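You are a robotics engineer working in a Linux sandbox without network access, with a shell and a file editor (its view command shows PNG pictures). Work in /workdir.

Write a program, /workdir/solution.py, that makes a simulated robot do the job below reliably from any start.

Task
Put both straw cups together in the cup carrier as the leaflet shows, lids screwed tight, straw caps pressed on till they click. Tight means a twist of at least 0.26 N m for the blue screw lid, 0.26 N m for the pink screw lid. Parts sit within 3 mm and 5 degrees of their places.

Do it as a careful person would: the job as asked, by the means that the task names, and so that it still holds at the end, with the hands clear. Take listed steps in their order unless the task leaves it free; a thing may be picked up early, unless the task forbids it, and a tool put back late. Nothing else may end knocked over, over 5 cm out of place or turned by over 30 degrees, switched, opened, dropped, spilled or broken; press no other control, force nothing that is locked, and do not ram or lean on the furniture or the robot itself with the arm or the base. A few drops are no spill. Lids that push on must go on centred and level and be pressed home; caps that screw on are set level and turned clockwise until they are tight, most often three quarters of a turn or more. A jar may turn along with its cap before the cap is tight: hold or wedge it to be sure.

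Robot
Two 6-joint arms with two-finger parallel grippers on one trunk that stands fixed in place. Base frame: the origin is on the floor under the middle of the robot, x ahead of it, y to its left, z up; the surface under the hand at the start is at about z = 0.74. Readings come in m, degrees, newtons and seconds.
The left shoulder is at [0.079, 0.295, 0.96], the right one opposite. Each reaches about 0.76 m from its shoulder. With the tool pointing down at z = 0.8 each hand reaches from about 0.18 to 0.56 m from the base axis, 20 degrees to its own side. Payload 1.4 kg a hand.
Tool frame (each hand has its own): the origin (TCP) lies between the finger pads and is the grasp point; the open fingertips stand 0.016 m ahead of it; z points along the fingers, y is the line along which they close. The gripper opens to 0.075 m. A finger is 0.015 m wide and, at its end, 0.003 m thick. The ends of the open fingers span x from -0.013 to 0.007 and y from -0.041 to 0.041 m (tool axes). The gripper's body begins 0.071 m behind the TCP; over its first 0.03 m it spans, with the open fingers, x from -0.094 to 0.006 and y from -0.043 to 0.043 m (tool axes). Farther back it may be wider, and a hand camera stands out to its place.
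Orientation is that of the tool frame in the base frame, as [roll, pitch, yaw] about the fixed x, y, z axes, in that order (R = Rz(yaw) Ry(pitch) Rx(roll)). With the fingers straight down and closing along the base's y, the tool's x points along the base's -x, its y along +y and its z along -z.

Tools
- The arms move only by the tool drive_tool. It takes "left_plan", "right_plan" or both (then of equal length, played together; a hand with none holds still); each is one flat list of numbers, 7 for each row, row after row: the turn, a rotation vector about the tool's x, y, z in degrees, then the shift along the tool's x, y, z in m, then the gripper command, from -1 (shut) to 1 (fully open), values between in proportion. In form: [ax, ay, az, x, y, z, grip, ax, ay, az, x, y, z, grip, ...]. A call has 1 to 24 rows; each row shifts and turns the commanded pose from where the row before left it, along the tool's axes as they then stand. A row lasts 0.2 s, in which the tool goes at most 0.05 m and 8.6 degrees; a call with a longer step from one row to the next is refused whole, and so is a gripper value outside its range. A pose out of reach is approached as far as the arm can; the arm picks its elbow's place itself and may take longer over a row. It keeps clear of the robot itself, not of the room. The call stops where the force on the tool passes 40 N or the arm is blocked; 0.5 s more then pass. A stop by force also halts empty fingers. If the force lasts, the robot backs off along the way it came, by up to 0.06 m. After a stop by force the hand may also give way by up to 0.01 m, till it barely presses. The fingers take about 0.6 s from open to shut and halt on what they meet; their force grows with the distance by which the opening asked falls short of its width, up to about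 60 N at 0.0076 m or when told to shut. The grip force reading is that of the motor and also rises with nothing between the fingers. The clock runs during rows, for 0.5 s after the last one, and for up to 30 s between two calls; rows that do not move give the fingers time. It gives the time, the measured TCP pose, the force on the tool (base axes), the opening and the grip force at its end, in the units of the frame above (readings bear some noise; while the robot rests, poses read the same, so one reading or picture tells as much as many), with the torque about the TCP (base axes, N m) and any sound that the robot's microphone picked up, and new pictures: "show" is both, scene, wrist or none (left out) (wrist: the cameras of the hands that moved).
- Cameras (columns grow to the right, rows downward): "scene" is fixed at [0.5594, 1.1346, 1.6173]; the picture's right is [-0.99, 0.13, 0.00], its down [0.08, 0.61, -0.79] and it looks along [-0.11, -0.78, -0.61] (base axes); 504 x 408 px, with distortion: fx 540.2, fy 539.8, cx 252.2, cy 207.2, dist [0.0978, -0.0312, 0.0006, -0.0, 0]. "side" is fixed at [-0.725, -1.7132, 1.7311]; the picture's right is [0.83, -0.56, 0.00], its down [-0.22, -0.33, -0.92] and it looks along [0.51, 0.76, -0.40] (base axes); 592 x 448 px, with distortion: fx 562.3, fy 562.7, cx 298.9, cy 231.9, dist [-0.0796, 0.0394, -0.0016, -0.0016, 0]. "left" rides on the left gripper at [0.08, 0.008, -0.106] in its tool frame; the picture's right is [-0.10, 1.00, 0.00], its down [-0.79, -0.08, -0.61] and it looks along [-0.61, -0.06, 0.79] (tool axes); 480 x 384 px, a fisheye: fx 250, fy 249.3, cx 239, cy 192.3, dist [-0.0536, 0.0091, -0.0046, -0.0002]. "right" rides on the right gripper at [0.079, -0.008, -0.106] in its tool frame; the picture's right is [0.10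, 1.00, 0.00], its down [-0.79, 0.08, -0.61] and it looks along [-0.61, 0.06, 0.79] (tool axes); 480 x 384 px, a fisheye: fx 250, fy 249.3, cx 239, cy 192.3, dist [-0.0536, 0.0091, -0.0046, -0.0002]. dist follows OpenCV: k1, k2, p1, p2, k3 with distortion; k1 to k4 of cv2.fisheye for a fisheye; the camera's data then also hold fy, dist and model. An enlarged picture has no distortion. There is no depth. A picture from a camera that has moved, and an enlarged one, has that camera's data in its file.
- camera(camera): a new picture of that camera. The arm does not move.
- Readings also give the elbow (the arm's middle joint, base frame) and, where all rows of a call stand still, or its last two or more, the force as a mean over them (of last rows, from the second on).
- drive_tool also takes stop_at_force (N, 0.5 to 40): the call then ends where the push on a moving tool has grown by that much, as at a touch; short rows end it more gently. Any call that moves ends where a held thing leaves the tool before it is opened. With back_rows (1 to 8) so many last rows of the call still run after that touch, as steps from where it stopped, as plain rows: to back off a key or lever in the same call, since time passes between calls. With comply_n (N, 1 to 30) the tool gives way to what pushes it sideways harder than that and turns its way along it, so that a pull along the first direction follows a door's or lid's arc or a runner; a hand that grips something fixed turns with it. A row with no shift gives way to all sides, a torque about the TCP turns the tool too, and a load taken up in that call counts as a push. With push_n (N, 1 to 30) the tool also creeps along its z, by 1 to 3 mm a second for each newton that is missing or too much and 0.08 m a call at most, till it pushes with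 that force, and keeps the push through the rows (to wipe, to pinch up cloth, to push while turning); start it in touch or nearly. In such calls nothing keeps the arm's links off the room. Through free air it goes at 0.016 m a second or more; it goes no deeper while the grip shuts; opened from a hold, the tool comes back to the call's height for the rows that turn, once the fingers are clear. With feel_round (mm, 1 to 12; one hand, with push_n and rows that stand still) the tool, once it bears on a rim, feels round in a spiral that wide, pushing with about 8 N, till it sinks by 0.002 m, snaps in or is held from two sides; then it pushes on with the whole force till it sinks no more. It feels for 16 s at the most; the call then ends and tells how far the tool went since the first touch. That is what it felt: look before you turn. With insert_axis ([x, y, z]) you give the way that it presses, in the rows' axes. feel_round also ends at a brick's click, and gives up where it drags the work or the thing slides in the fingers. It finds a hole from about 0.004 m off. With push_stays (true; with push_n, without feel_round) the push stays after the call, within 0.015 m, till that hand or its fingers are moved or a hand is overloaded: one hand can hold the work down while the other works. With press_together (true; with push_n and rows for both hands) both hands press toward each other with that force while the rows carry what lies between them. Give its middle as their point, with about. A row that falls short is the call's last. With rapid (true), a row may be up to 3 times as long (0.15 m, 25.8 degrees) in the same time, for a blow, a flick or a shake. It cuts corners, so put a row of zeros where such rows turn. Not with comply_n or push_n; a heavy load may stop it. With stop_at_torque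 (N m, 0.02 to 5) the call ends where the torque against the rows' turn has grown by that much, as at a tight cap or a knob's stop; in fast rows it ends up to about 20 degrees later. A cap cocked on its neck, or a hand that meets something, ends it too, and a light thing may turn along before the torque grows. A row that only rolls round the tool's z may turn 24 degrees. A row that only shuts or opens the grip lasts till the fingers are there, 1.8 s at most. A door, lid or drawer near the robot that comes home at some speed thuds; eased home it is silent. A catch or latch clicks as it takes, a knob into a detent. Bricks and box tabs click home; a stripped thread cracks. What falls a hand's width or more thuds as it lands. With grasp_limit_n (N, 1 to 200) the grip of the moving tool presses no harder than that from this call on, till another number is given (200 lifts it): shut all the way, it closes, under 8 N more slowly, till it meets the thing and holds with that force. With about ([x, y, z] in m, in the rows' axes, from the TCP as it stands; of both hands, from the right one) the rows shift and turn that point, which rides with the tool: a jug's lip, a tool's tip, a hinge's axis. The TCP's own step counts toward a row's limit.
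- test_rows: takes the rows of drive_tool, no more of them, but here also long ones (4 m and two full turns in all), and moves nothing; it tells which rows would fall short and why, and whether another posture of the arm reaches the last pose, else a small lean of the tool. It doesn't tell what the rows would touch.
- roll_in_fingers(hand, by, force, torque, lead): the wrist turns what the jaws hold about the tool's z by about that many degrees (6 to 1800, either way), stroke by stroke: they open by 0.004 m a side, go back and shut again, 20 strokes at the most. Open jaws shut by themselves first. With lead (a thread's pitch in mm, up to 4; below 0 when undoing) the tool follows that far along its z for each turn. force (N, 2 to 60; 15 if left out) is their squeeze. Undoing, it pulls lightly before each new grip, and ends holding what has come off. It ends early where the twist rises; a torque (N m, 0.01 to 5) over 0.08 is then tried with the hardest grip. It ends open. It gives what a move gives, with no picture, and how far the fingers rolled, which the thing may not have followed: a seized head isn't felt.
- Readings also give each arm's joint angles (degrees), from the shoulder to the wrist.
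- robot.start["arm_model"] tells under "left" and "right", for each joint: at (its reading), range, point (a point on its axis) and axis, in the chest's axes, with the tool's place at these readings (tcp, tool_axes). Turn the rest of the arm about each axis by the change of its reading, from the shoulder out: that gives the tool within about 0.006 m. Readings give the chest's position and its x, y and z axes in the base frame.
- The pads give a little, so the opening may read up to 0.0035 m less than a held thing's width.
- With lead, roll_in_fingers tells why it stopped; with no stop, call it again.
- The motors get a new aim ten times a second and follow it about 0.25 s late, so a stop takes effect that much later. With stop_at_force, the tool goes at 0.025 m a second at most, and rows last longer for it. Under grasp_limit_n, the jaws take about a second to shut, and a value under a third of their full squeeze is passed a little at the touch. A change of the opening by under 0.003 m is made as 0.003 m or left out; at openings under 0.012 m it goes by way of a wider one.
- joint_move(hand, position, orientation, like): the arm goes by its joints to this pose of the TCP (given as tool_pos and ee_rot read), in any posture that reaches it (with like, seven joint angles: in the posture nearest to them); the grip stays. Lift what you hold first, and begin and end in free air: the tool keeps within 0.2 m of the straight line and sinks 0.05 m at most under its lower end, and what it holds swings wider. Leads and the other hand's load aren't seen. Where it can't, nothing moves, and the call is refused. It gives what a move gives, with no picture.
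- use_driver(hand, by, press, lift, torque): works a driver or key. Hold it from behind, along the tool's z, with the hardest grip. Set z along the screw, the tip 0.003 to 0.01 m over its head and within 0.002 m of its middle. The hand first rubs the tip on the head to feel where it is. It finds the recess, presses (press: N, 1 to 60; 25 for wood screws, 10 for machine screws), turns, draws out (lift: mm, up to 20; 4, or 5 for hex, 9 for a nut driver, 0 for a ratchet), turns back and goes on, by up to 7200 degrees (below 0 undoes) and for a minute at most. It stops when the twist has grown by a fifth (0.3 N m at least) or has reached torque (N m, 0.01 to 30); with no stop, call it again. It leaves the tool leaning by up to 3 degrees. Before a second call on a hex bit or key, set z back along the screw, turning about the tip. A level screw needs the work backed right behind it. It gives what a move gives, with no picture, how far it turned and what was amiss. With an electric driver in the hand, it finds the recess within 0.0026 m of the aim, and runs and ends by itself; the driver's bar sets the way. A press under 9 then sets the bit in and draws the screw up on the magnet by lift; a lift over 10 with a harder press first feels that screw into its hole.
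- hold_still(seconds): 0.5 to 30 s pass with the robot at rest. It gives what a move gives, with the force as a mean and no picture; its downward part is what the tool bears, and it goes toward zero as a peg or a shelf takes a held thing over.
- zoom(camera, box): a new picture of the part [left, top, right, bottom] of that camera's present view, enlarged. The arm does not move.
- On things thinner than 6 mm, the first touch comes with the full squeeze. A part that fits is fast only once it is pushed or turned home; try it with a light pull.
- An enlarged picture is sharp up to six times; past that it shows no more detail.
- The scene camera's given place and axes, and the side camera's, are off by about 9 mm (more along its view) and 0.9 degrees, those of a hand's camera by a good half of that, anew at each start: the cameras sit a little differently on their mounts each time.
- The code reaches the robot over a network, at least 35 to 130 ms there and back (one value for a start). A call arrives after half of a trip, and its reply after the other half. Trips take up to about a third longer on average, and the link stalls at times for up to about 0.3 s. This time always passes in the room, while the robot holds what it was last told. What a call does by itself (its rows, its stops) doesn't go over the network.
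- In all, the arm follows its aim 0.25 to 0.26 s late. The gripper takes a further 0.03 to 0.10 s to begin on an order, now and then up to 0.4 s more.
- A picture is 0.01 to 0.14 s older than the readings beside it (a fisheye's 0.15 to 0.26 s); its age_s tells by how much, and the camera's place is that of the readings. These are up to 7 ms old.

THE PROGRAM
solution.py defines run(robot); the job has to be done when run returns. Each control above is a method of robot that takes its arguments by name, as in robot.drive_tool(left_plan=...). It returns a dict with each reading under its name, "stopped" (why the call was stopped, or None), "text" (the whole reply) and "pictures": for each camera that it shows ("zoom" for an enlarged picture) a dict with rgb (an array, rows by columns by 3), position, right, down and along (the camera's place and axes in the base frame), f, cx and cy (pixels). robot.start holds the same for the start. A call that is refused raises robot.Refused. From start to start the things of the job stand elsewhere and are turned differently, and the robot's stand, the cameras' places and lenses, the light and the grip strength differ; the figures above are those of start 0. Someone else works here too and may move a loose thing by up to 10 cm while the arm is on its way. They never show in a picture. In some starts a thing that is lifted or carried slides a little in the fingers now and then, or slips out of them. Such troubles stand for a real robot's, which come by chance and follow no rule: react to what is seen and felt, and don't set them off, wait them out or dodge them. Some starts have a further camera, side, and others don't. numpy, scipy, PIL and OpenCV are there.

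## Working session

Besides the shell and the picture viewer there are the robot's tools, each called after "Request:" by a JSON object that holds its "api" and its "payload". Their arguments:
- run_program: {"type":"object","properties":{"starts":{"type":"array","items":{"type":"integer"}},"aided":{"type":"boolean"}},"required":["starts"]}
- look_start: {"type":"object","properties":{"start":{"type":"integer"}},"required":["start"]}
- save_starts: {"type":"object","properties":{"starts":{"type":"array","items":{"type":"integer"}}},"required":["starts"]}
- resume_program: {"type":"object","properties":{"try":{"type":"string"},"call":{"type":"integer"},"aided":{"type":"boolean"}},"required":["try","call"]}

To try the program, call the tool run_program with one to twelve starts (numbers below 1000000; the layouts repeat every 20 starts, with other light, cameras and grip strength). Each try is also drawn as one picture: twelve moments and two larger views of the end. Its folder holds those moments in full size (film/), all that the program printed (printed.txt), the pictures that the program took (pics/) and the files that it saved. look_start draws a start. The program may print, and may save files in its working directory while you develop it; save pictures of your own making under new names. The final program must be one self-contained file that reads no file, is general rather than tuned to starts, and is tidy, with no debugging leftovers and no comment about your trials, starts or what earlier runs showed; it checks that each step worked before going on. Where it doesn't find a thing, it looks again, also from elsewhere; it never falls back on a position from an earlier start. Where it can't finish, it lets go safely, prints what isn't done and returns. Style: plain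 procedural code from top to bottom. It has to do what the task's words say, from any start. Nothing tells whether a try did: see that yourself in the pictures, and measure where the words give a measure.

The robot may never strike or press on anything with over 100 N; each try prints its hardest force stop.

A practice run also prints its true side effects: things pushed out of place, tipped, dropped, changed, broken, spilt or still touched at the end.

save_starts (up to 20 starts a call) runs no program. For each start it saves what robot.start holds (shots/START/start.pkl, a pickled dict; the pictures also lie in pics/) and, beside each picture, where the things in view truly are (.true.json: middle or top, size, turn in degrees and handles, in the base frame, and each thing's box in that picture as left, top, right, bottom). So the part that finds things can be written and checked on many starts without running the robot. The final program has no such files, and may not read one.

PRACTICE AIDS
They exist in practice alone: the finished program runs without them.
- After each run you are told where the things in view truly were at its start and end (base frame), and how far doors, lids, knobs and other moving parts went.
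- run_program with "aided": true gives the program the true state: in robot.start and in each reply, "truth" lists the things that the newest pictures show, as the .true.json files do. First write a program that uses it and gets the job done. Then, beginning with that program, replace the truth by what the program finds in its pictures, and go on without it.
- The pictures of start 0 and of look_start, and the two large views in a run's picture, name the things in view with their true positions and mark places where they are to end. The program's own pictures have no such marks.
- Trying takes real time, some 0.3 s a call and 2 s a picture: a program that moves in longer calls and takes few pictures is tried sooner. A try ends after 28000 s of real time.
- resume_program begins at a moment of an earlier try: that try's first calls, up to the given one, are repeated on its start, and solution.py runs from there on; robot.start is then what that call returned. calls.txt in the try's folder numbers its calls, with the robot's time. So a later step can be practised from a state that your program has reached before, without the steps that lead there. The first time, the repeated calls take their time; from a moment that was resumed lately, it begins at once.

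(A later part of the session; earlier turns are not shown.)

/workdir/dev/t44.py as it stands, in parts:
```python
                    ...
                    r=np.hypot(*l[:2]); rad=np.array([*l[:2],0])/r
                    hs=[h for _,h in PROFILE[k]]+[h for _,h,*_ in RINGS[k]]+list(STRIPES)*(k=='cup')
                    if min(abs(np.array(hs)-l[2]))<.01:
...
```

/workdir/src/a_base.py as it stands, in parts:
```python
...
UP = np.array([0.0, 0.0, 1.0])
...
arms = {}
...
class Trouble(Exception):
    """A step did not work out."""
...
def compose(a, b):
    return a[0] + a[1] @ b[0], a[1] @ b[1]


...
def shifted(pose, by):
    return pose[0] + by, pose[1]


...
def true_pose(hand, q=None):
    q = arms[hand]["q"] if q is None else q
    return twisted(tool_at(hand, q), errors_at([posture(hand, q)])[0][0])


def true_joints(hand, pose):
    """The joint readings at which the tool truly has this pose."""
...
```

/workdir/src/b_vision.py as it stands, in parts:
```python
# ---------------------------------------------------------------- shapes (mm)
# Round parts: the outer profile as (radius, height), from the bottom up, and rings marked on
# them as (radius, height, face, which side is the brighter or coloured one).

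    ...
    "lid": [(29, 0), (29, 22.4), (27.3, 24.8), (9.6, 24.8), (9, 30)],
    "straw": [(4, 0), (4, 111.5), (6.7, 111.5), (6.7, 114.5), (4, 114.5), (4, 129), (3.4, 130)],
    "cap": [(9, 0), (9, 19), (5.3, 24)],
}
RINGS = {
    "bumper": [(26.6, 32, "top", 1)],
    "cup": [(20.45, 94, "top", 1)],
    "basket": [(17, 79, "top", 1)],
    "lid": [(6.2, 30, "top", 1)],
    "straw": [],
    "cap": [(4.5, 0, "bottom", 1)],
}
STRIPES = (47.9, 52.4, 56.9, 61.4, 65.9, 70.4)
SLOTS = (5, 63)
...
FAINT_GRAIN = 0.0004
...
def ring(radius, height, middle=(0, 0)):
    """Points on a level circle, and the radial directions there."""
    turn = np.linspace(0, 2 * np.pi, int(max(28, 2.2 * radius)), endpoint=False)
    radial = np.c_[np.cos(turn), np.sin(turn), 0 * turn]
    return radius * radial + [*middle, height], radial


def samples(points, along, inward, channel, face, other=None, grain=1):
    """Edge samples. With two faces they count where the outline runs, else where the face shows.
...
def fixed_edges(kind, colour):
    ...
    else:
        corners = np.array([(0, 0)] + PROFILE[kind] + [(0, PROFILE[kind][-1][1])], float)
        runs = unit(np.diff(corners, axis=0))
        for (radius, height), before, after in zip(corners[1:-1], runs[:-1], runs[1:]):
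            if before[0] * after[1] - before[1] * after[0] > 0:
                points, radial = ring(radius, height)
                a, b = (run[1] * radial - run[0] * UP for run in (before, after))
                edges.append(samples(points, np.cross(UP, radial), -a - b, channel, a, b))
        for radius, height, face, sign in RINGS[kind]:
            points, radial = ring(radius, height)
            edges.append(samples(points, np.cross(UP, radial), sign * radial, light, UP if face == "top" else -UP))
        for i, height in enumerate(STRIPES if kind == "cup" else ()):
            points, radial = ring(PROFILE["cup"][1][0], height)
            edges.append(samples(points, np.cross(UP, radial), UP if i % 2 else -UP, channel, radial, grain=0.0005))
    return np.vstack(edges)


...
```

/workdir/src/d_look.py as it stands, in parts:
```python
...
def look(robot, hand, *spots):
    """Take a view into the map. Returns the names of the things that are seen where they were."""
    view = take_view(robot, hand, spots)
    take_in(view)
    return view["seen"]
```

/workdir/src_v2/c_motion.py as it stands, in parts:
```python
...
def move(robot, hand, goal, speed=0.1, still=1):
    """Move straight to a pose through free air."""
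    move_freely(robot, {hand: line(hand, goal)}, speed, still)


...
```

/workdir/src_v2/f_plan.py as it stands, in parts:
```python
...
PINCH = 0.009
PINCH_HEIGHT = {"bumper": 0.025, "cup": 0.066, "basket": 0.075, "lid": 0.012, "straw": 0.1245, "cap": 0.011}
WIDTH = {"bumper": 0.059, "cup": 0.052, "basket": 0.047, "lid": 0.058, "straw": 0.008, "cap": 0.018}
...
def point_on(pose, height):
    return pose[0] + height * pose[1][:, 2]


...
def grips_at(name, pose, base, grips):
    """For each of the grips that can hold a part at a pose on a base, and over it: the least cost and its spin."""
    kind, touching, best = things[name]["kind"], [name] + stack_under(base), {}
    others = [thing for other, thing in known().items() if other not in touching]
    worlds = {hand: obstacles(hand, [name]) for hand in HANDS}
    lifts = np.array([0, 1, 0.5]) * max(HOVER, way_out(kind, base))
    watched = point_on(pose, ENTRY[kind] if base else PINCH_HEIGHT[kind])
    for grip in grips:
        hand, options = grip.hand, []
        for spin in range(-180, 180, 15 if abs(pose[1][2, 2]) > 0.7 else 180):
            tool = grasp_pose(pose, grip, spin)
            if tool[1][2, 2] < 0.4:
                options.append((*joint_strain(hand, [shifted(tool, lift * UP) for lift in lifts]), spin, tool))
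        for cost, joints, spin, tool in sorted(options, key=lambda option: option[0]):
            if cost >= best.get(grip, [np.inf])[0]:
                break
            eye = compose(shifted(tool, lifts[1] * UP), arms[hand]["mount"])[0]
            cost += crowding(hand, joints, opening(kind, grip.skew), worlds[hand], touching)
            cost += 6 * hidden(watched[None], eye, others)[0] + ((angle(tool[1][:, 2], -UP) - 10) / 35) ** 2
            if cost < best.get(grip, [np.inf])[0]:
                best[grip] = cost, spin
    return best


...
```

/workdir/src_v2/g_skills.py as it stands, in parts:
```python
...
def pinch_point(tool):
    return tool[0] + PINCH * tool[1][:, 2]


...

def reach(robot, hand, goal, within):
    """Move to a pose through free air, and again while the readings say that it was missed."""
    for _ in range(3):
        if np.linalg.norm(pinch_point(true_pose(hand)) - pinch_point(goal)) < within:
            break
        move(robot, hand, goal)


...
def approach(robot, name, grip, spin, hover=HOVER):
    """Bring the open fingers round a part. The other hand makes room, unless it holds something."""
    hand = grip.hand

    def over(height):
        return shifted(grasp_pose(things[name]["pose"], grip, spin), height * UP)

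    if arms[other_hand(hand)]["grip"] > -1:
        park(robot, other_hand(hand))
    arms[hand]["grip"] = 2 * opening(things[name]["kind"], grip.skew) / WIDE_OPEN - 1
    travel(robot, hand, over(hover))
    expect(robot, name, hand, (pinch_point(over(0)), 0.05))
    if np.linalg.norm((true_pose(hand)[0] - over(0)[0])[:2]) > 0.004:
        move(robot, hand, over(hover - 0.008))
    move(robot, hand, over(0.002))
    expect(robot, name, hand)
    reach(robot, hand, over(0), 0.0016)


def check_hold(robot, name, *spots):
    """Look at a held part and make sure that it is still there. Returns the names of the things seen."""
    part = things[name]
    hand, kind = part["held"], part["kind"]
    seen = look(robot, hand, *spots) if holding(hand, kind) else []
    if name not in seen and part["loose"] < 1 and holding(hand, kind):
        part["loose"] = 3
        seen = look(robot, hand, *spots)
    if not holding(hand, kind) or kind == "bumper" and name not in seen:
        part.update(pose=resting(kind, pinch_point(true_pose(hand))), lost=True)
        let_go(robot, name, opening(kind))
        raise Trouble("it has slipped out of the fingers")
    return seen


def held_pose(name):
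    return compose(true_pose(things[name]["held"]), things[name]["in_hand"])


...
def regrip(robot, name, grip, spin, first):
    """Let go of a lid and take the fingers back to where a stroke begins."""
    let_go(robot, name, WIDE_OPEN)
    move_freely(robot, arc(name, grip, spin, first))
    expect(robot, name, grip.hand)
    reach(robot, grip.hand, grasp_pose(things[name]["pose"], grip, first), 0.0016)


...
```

View /workdir/v/s.jpg

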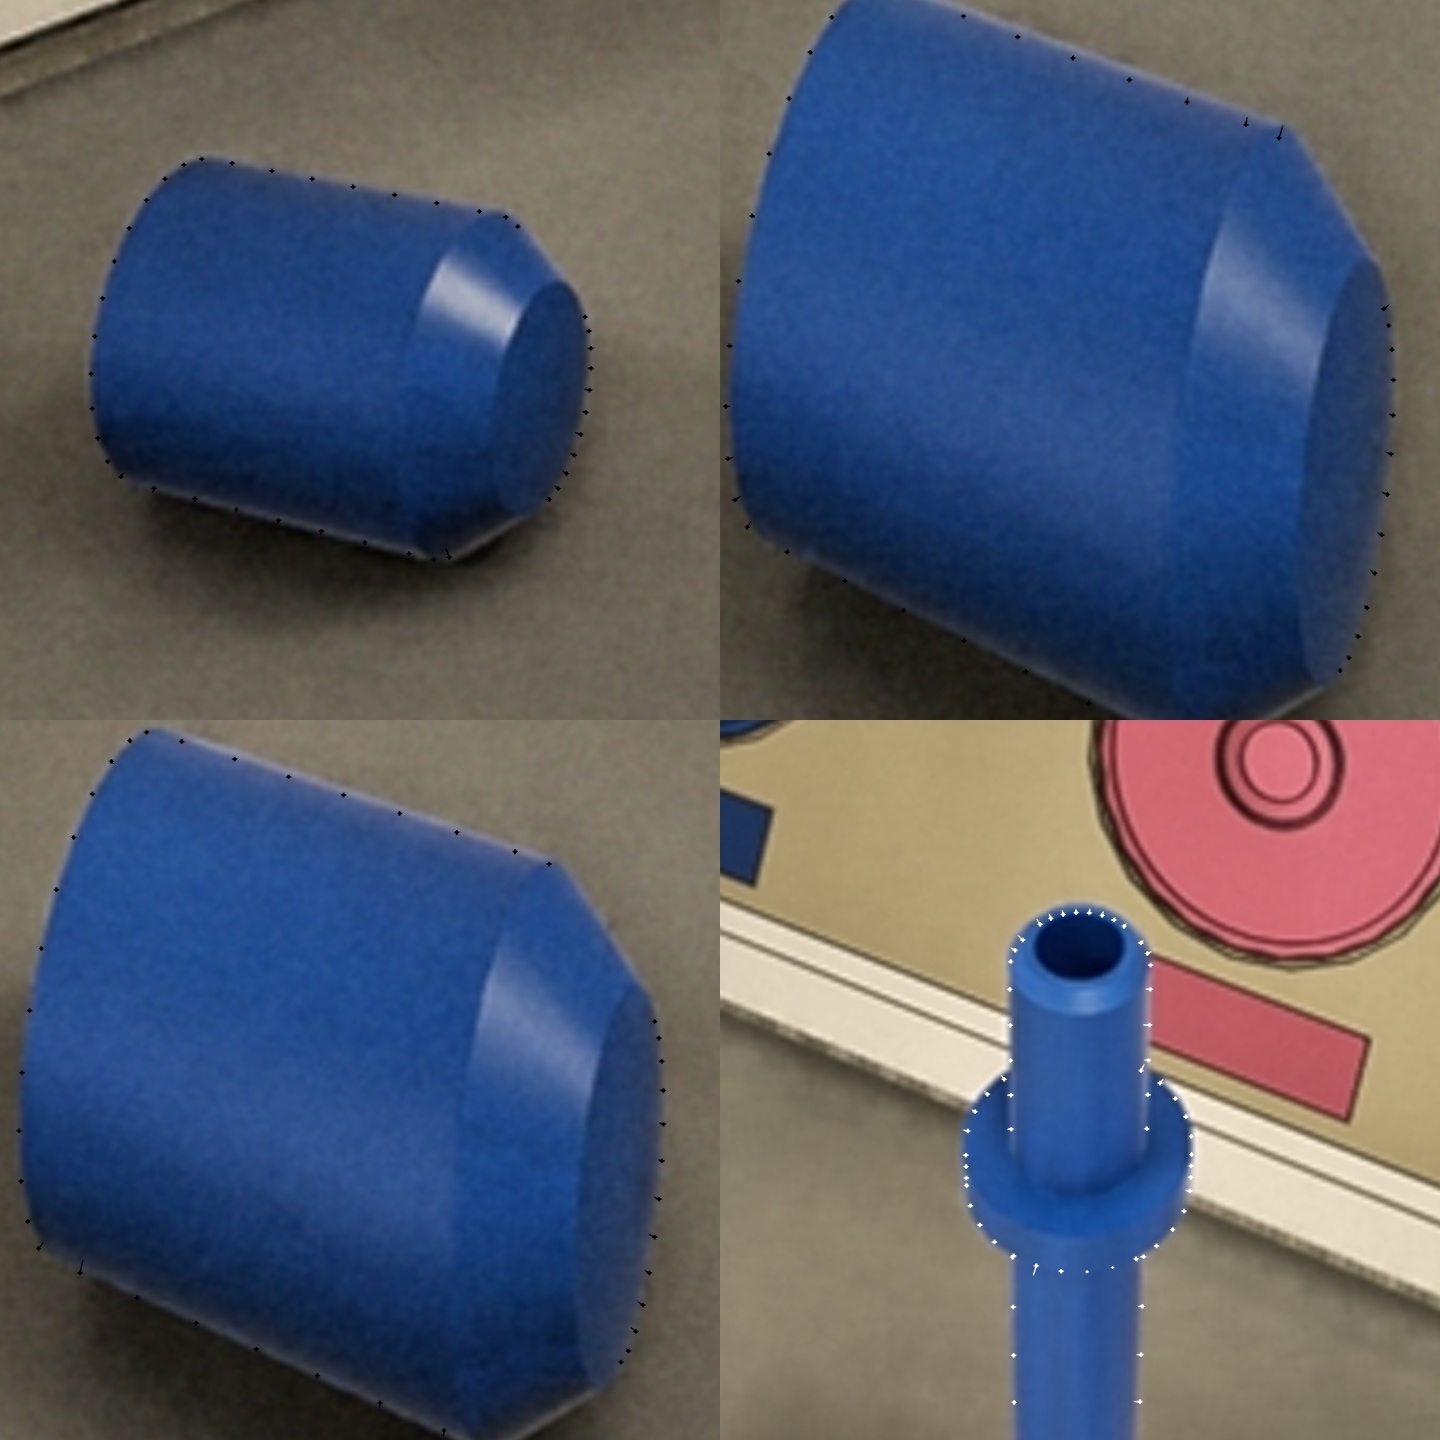

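```bash
cd /workdir; export OMP_NUM_THREADS=1 OPENBLAS_NUM_THREADS=1; python3 - <<'P'
def sub(path,a,b):
    s=open(path).read(); assert s.count(a)==1,(path,a); open(path,'w').write(s.replace(a,b))
sub('src/b_vision.py','''"straw": [(4, 0), (4, 111.5), (6.7, 111.5), (6.7, 114.5), (4, 114.5), (4, 129), (3.4, 130)]''','''"straw": [(4, 0), (4, 111.5), (6.8, 111.5), (6.8, 114.5), (4, 114.5), (4, 129), (3.3, 130)]''')
sub('src/b_vision.py','''"cap": [(9, 0), (9, 19), (5.3, 24)]''','''"cap": [(9, 0), (9, 19), (5.1, 24)]''')
sub('src/b_vision.py','''    "straw": [],
    "cap": [(4.5, 0, "bottom", 1)],''','''    "straw": [(2.65, 130, "top", 1)],
    "cap": [(4.2, 0, "bottom", 1)],''')
s=open('src/b_vision.py').read()
a=s.index('RINGS = {'); b=s.index('STRIPES =')
s=s[:a]+'''BORE = {"bumper": 26.6, "cup": 20.45, "basket": 17, "lid": 6.2, "straw": 2.65, "cap": 4.2}
'''+s[b:]
s=s.replace('''# Round parts: the outer profile as (radius, height), from the bottom up, and rings marked on
# them as (radius, height, face, which side is the brighter or coloured one).''','''# Round parts: the outer profile as (radius, height), from the bottom up, and the radius of the dark
# bore in the top (of a cap, in the bottom).''')
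old=s[s.index('        for radius, height, face, sign in RINGS[kind]:'):s.index('        for i, height in enumerate(STRIPES')]
s=s.replace(old,'''        points, radial = ring(BORE[kind], corners[-1, 1] * (kind != "cap"))
        edges.append(samples(points, np.cross(UP, radial), radial, light, -UP if kind == "cap" else UP,
                             grain=FAINT_GRAIN if kind == "straw" else 1))
''')
open('src/b_vision.py','w').write(s)
sub('src/f_plan.py','"straw": 0.1245,','"straw": 0.1262,')
sub('src/f_plan.py','''            eye = compose(shifted(tool, lifts[1] * UP), arms[hand]["mount"])[0]
''','''            if joints[0][2] < 60:
                cost += max(0, 44 - true_joints(hand, tool)[2]) ** 2 / 12
            eye = compose(shifted(tool, lifts[1] * UP), arms[hand]["mount"])[0]
''')
sub('src/g_skills.py','''    for _ in range(3):
        if np.linalg.norm(pinch_point(true_pose(hand)) - pinch_point(goal)) < within:
            break
        move(robot, hand, goal)
''','''    for within in (0.0016, 0.0016, 0.0018, 0.0022, 0.0026, 0.003):
        if np.linalg.norm(pinch_point(true_pose(hand)) - pinch_point(goal)) < within:
            return
        move(robot, hand, goal)
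    if np.linalg.norm(pinch_point(true_pose(hand)) - pinch_point(goal)) > 0.008:
        raise Trouble(f"the {hand} hand does not get there")
''')
s=open('src/g_skills.py').read().replace('def reach(robot, hand, goal, within)','def reach(robot, hand, goal)').replace('over(0), 0.0016)','over(0))').replace('first), 0.0016)','first))')
s=s.replace('''    hand, kind = part["held"], part["kind"]
    seen = look(robot, hand, *spots) if holding''','''    hand, kind = part["held"], part["kind"]
    if kind == "straw" and part["loose"] > 0.5:
        spots += ((point_on(held_pose(name), 0.11), 0.025),)
    seen = look(robot, hand, *spots) if holding''')
open('src/g_skills.py','w').write(s)
P
sed -i 's/\[h for _,h,\*_ in RINGS\[k\]\]/[0]/' dev/t44.py; grep -n RINGS -r src dev/*.py | head; cat dev/t19.py dev/t39.py dev/t40.py
```

```text
dev/t13.py:15:RINGS['lid']=[(5.3,30,'top',1)]
dev/t13.py:57:        RINGS[kind]=[(g(kind,'r',r),g(kind,'z',z),f,sg) for r,z,f,sg in RINGS[kind]]
dev/t13.py:62:for k in PROFILE: print(k,np.array(PROFILE[k]).tolist(),[r[:2] for r in RINGS[k]])
exec(open('/workdir/dev/load.py').read())
RAND='-r' in sys.argv; rng=np.random.default_rng(); COST=[0]
def trace(*a): COST[0]=a[2]
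for s in [int(a) for a in sys.argv[1:] if a.isdigit()]:
    r=pickle.load(open(f'/workdir/shots/{s}/start.pkl','rb')); init_arms(r)
    d=pickle.load(open(glob.glob(f'/workdir/runs/01[567]_start{s+20}/survey.pkl')[0],'rb')); things.update(from_truth(sorted(d['truth'],key=lambda t:-t['centre'][1])))
    for k,v in truth_of(s).items(): things.setdefault(k,v)
    for h in HANDS: arms[h]['q']=PARKED[h]
    out=[];t0=time.time()
    for kind in PROFILE:
        for i,c in enumerate(COLOURS):
            name=f'{c} {kind}'; txt=''
            if kind=='cap' and RAND: things[name]['pose']=resting('cap',middle(things[name]),rng.uniform(0,360),90)
            if kind=='cap' and not outlook(middle(things[name]))[0]: txt+='NOLOOK'
            for hop in range(3 if kind=='cap' or not RAND else 0):
                try: g,spin,relay=plan_move(name)
                except Trouble as e: txt+='NONE'; break
                txt+=f"{g.hand[0]}{g.tilt}{f's{g.skew}'*(g.skew>0)}/{COST[0]:.0f}"
                if not relay: break
                txt+='>'; things[name]['pose']=relay
            things[name].update(pose=seat_of(name),on=BASE[name])
            if txt: out.append(txt)
    print(s,' '.join(out),f'{time.time()-t0:.0f}s',flush=True)
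exec(open('/workdir/dev/load.py').read())
def trace(*a): print('   ',a[1] and (round(a[1][1]*1000),a[1][2:]))
def build(upto):
    for kind in PROFILE:
        for c in COLOURS:
            name=f'{c} {kind}'
            things[name].update(pose=seat_of(name),on=BASE[name])
            if name==upto: return
for s in [int(a) for a in sys.argv[1:] if a[0]!='-']:
    for c in COLOURS:
        r=pickle.load(open(f'/workdir/shots/{s}/start.pkl','rb')); init_arms(r); things.clear()
        d=pickle.load(open(glob.glob(f'/workdir/runs/01[567]_start{s+20}/survey.pkl')[0],'rb'))
        things.update(from_truth(sorted(d['truth'],key=lambda t:-t['centre'][1])))
        for k,v in truth_of(s).items(): things.setdefault(k,v)
        build(f'{c} lid'); t0=time.time(); name=f'{c} lid'
        g=plan_stroke(name); t1=time.time()
        print(s,c,things[name]['pose'][0][:2],g[0].hand,g[0].tilt,g[1]-g[2],f'{t1-t0:.1f}s',end='')
        plan_tightening(name); 
    print(f'{time.time()-t1:.1f}s')
exec(open('/workdir/dev/load.py').read())
def build(upto):
    for kind in PROFILE:
        for c in COLOURS:
            name=f'{c} {kind}'
            things[name].update(pose=seat_of(name),on=BASE[name])
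            if name==upto: return
def st(name,hand,heights,tilts,gap):
    world,touching=obstacles(hand),[o for o in things if 'carrier' in stack_under(o)[1:] and o[:4]==name[:4]]; out={}
    for h,t,s in product(heights,tilts,range(0,360,10)):
        tool=grasp_pose(things[name]['pose'],Grip(hand,h,t),s); q=joints_for(hand,tool)
        if joint_room(q)<4: continue
        room=clearance(hand,q,gap,world,touching)
        if room<0: continue
        ways=''
        for k,d in (('v',.075*UP),('z',-.055*tool[1][:,2]),('h',-.05*unit(tool[1][:,2]*[1,1,0]))) if h<0 else (('v',.035*UP),('z',-.035*tool[1][:,2])):
            qs=[joints_for(hand,shifted(tool,d*f)) for f in(.5,1)]
            if min(map(joint_room,qs))>2 and min(clearance(hand,x,gap,world,touching) for x in qs)>min(room,.008)-.002: ways+=k
        if ways: out[h,t,s]=room,ways,np.vstack(arm_spheres(hand,q,gap)),q
    return out
for a in sys.argv[1:]:
    s,c=int(a[:-1]),dict(b='blue',p='pink')[a[-1]]
    r=pickle.load(open(f'/workdir/shots/{s}/start.pkl','rb')); init_arms(r); things.clear()
    d=pickle.load(open(glob.glob(f'/workdir/runs/01[567]_start{s+20}/survey.pkl')[0],'rb'))
    things.update(from_truth(sorted(d['truth'],key=lambda t:-t['centre'][1])))
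    for k,v in truth_of(s).items(): things.setdefault(k,v)
    name=f'{c} lid'; build(name)
    print(s,c,{k:tuple(things[k]['pose'][0][:2].round(2)) for k in('blue cup','pink cup','stand','blue cap','pink cap','pink lid')})
    for holder in HANDS:
        H=st(name,holder,(-.04,-.032,-.024,-.016),(-85,-75,-67,-60,-52,-45,-38,35,45,55,65,75),.068); T=st(name,other_hand(holder),(.012,),range(-55,80,10),.072)
        res=[]
        if not T: continue
        S=np.array([t[2] for t in T.values()])
        for h,(room,ways,own,q) in H.items():
            g=spacing(S.reshape(-1,4),own).reshape(len(T),-1).min(1); R={k:min(x,T[k][0]) for k,x in zip(T,g)}
            m,k=max((min(R.get((k[0],k[1],(k[2]-b)%360),-1) for b in(0,10,20)),k) for k in T)
            res.append((min(m,room,.02),room,m,h,ways,k,T[k][1],q))
        res.sort(key=lambda x:-x[0])
        print('  ',holder,len(H),len(T))
        for x in res[:3]: print('     ',np.round(1000*np.array(x[:3])),*x[3:7],x[7].round(0))
```

```bash
cd /workdir && ls && wc -l src/*.py && ls dev runs
```

```text
__pycache__
all.txt
dev
pics
runs
shots
solution.py
src
src_v1
src_v2
start0
v
  219 src/a_base.py
  426 src/b_vision.py
  295 src/c_motion.py
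  198 src/d_look.py
  246 src/e_find.py
  206 src/f_plan.py
  412 src/g_skills.py
   95 src/h_job.py
 2097 total
dev:
ba.pkl
cam.py
common.py
e1.py
e10.py
e11.py
e12.py
e13.py
e2.py
e3.py
e4.py
e5.py
e6.py
e7.py
e8.py
e9.py
final.sh
fit0.py
hook.py
kin.py
load.py
log.sh
mk.sh
mock.py
mont.py
src_old_0900
stops.pkl
t1.py
t10.py
t11.py
t12.py
t13.py
t14.py
t15.py
t16.py
t17.py
t18.py
t19.py
t2.py
t20.py
t21.py
t22.py
t23.py
t24.py
t25.py
t26.py
t27.py
t28.py
t29.py
t3.py
t30.py
t31.py
t32.py
t33.py
t34.py
t35.py
t36.py
t37.py
t38.py
t39.py
t4.py
t40.py
t41.py
t42.py
t43.py
t44.py
t45.py
t5.py
t6.py
t7.py
t8.py
t9.py
x.py

runs:
002_start5
003_start5
004_start5
005_start0
005_start1
005_start2
006_start5
007_start5
008_start5
009_start5
010_start5
011_start5
012_start5
013_start5
014_start3
014_start4
015_start20
015_start21
016_start22
016_start23
016_start24
016_start25
016_start26
016_start27
016_start28
016_start29
016_start30
016_start31
017_start32
017_start33
017_start34
017_start35
017_start36
017_start37
017_start38
017_start39
018_start40
018_start45
019_start40
019_start45
020_start45
```

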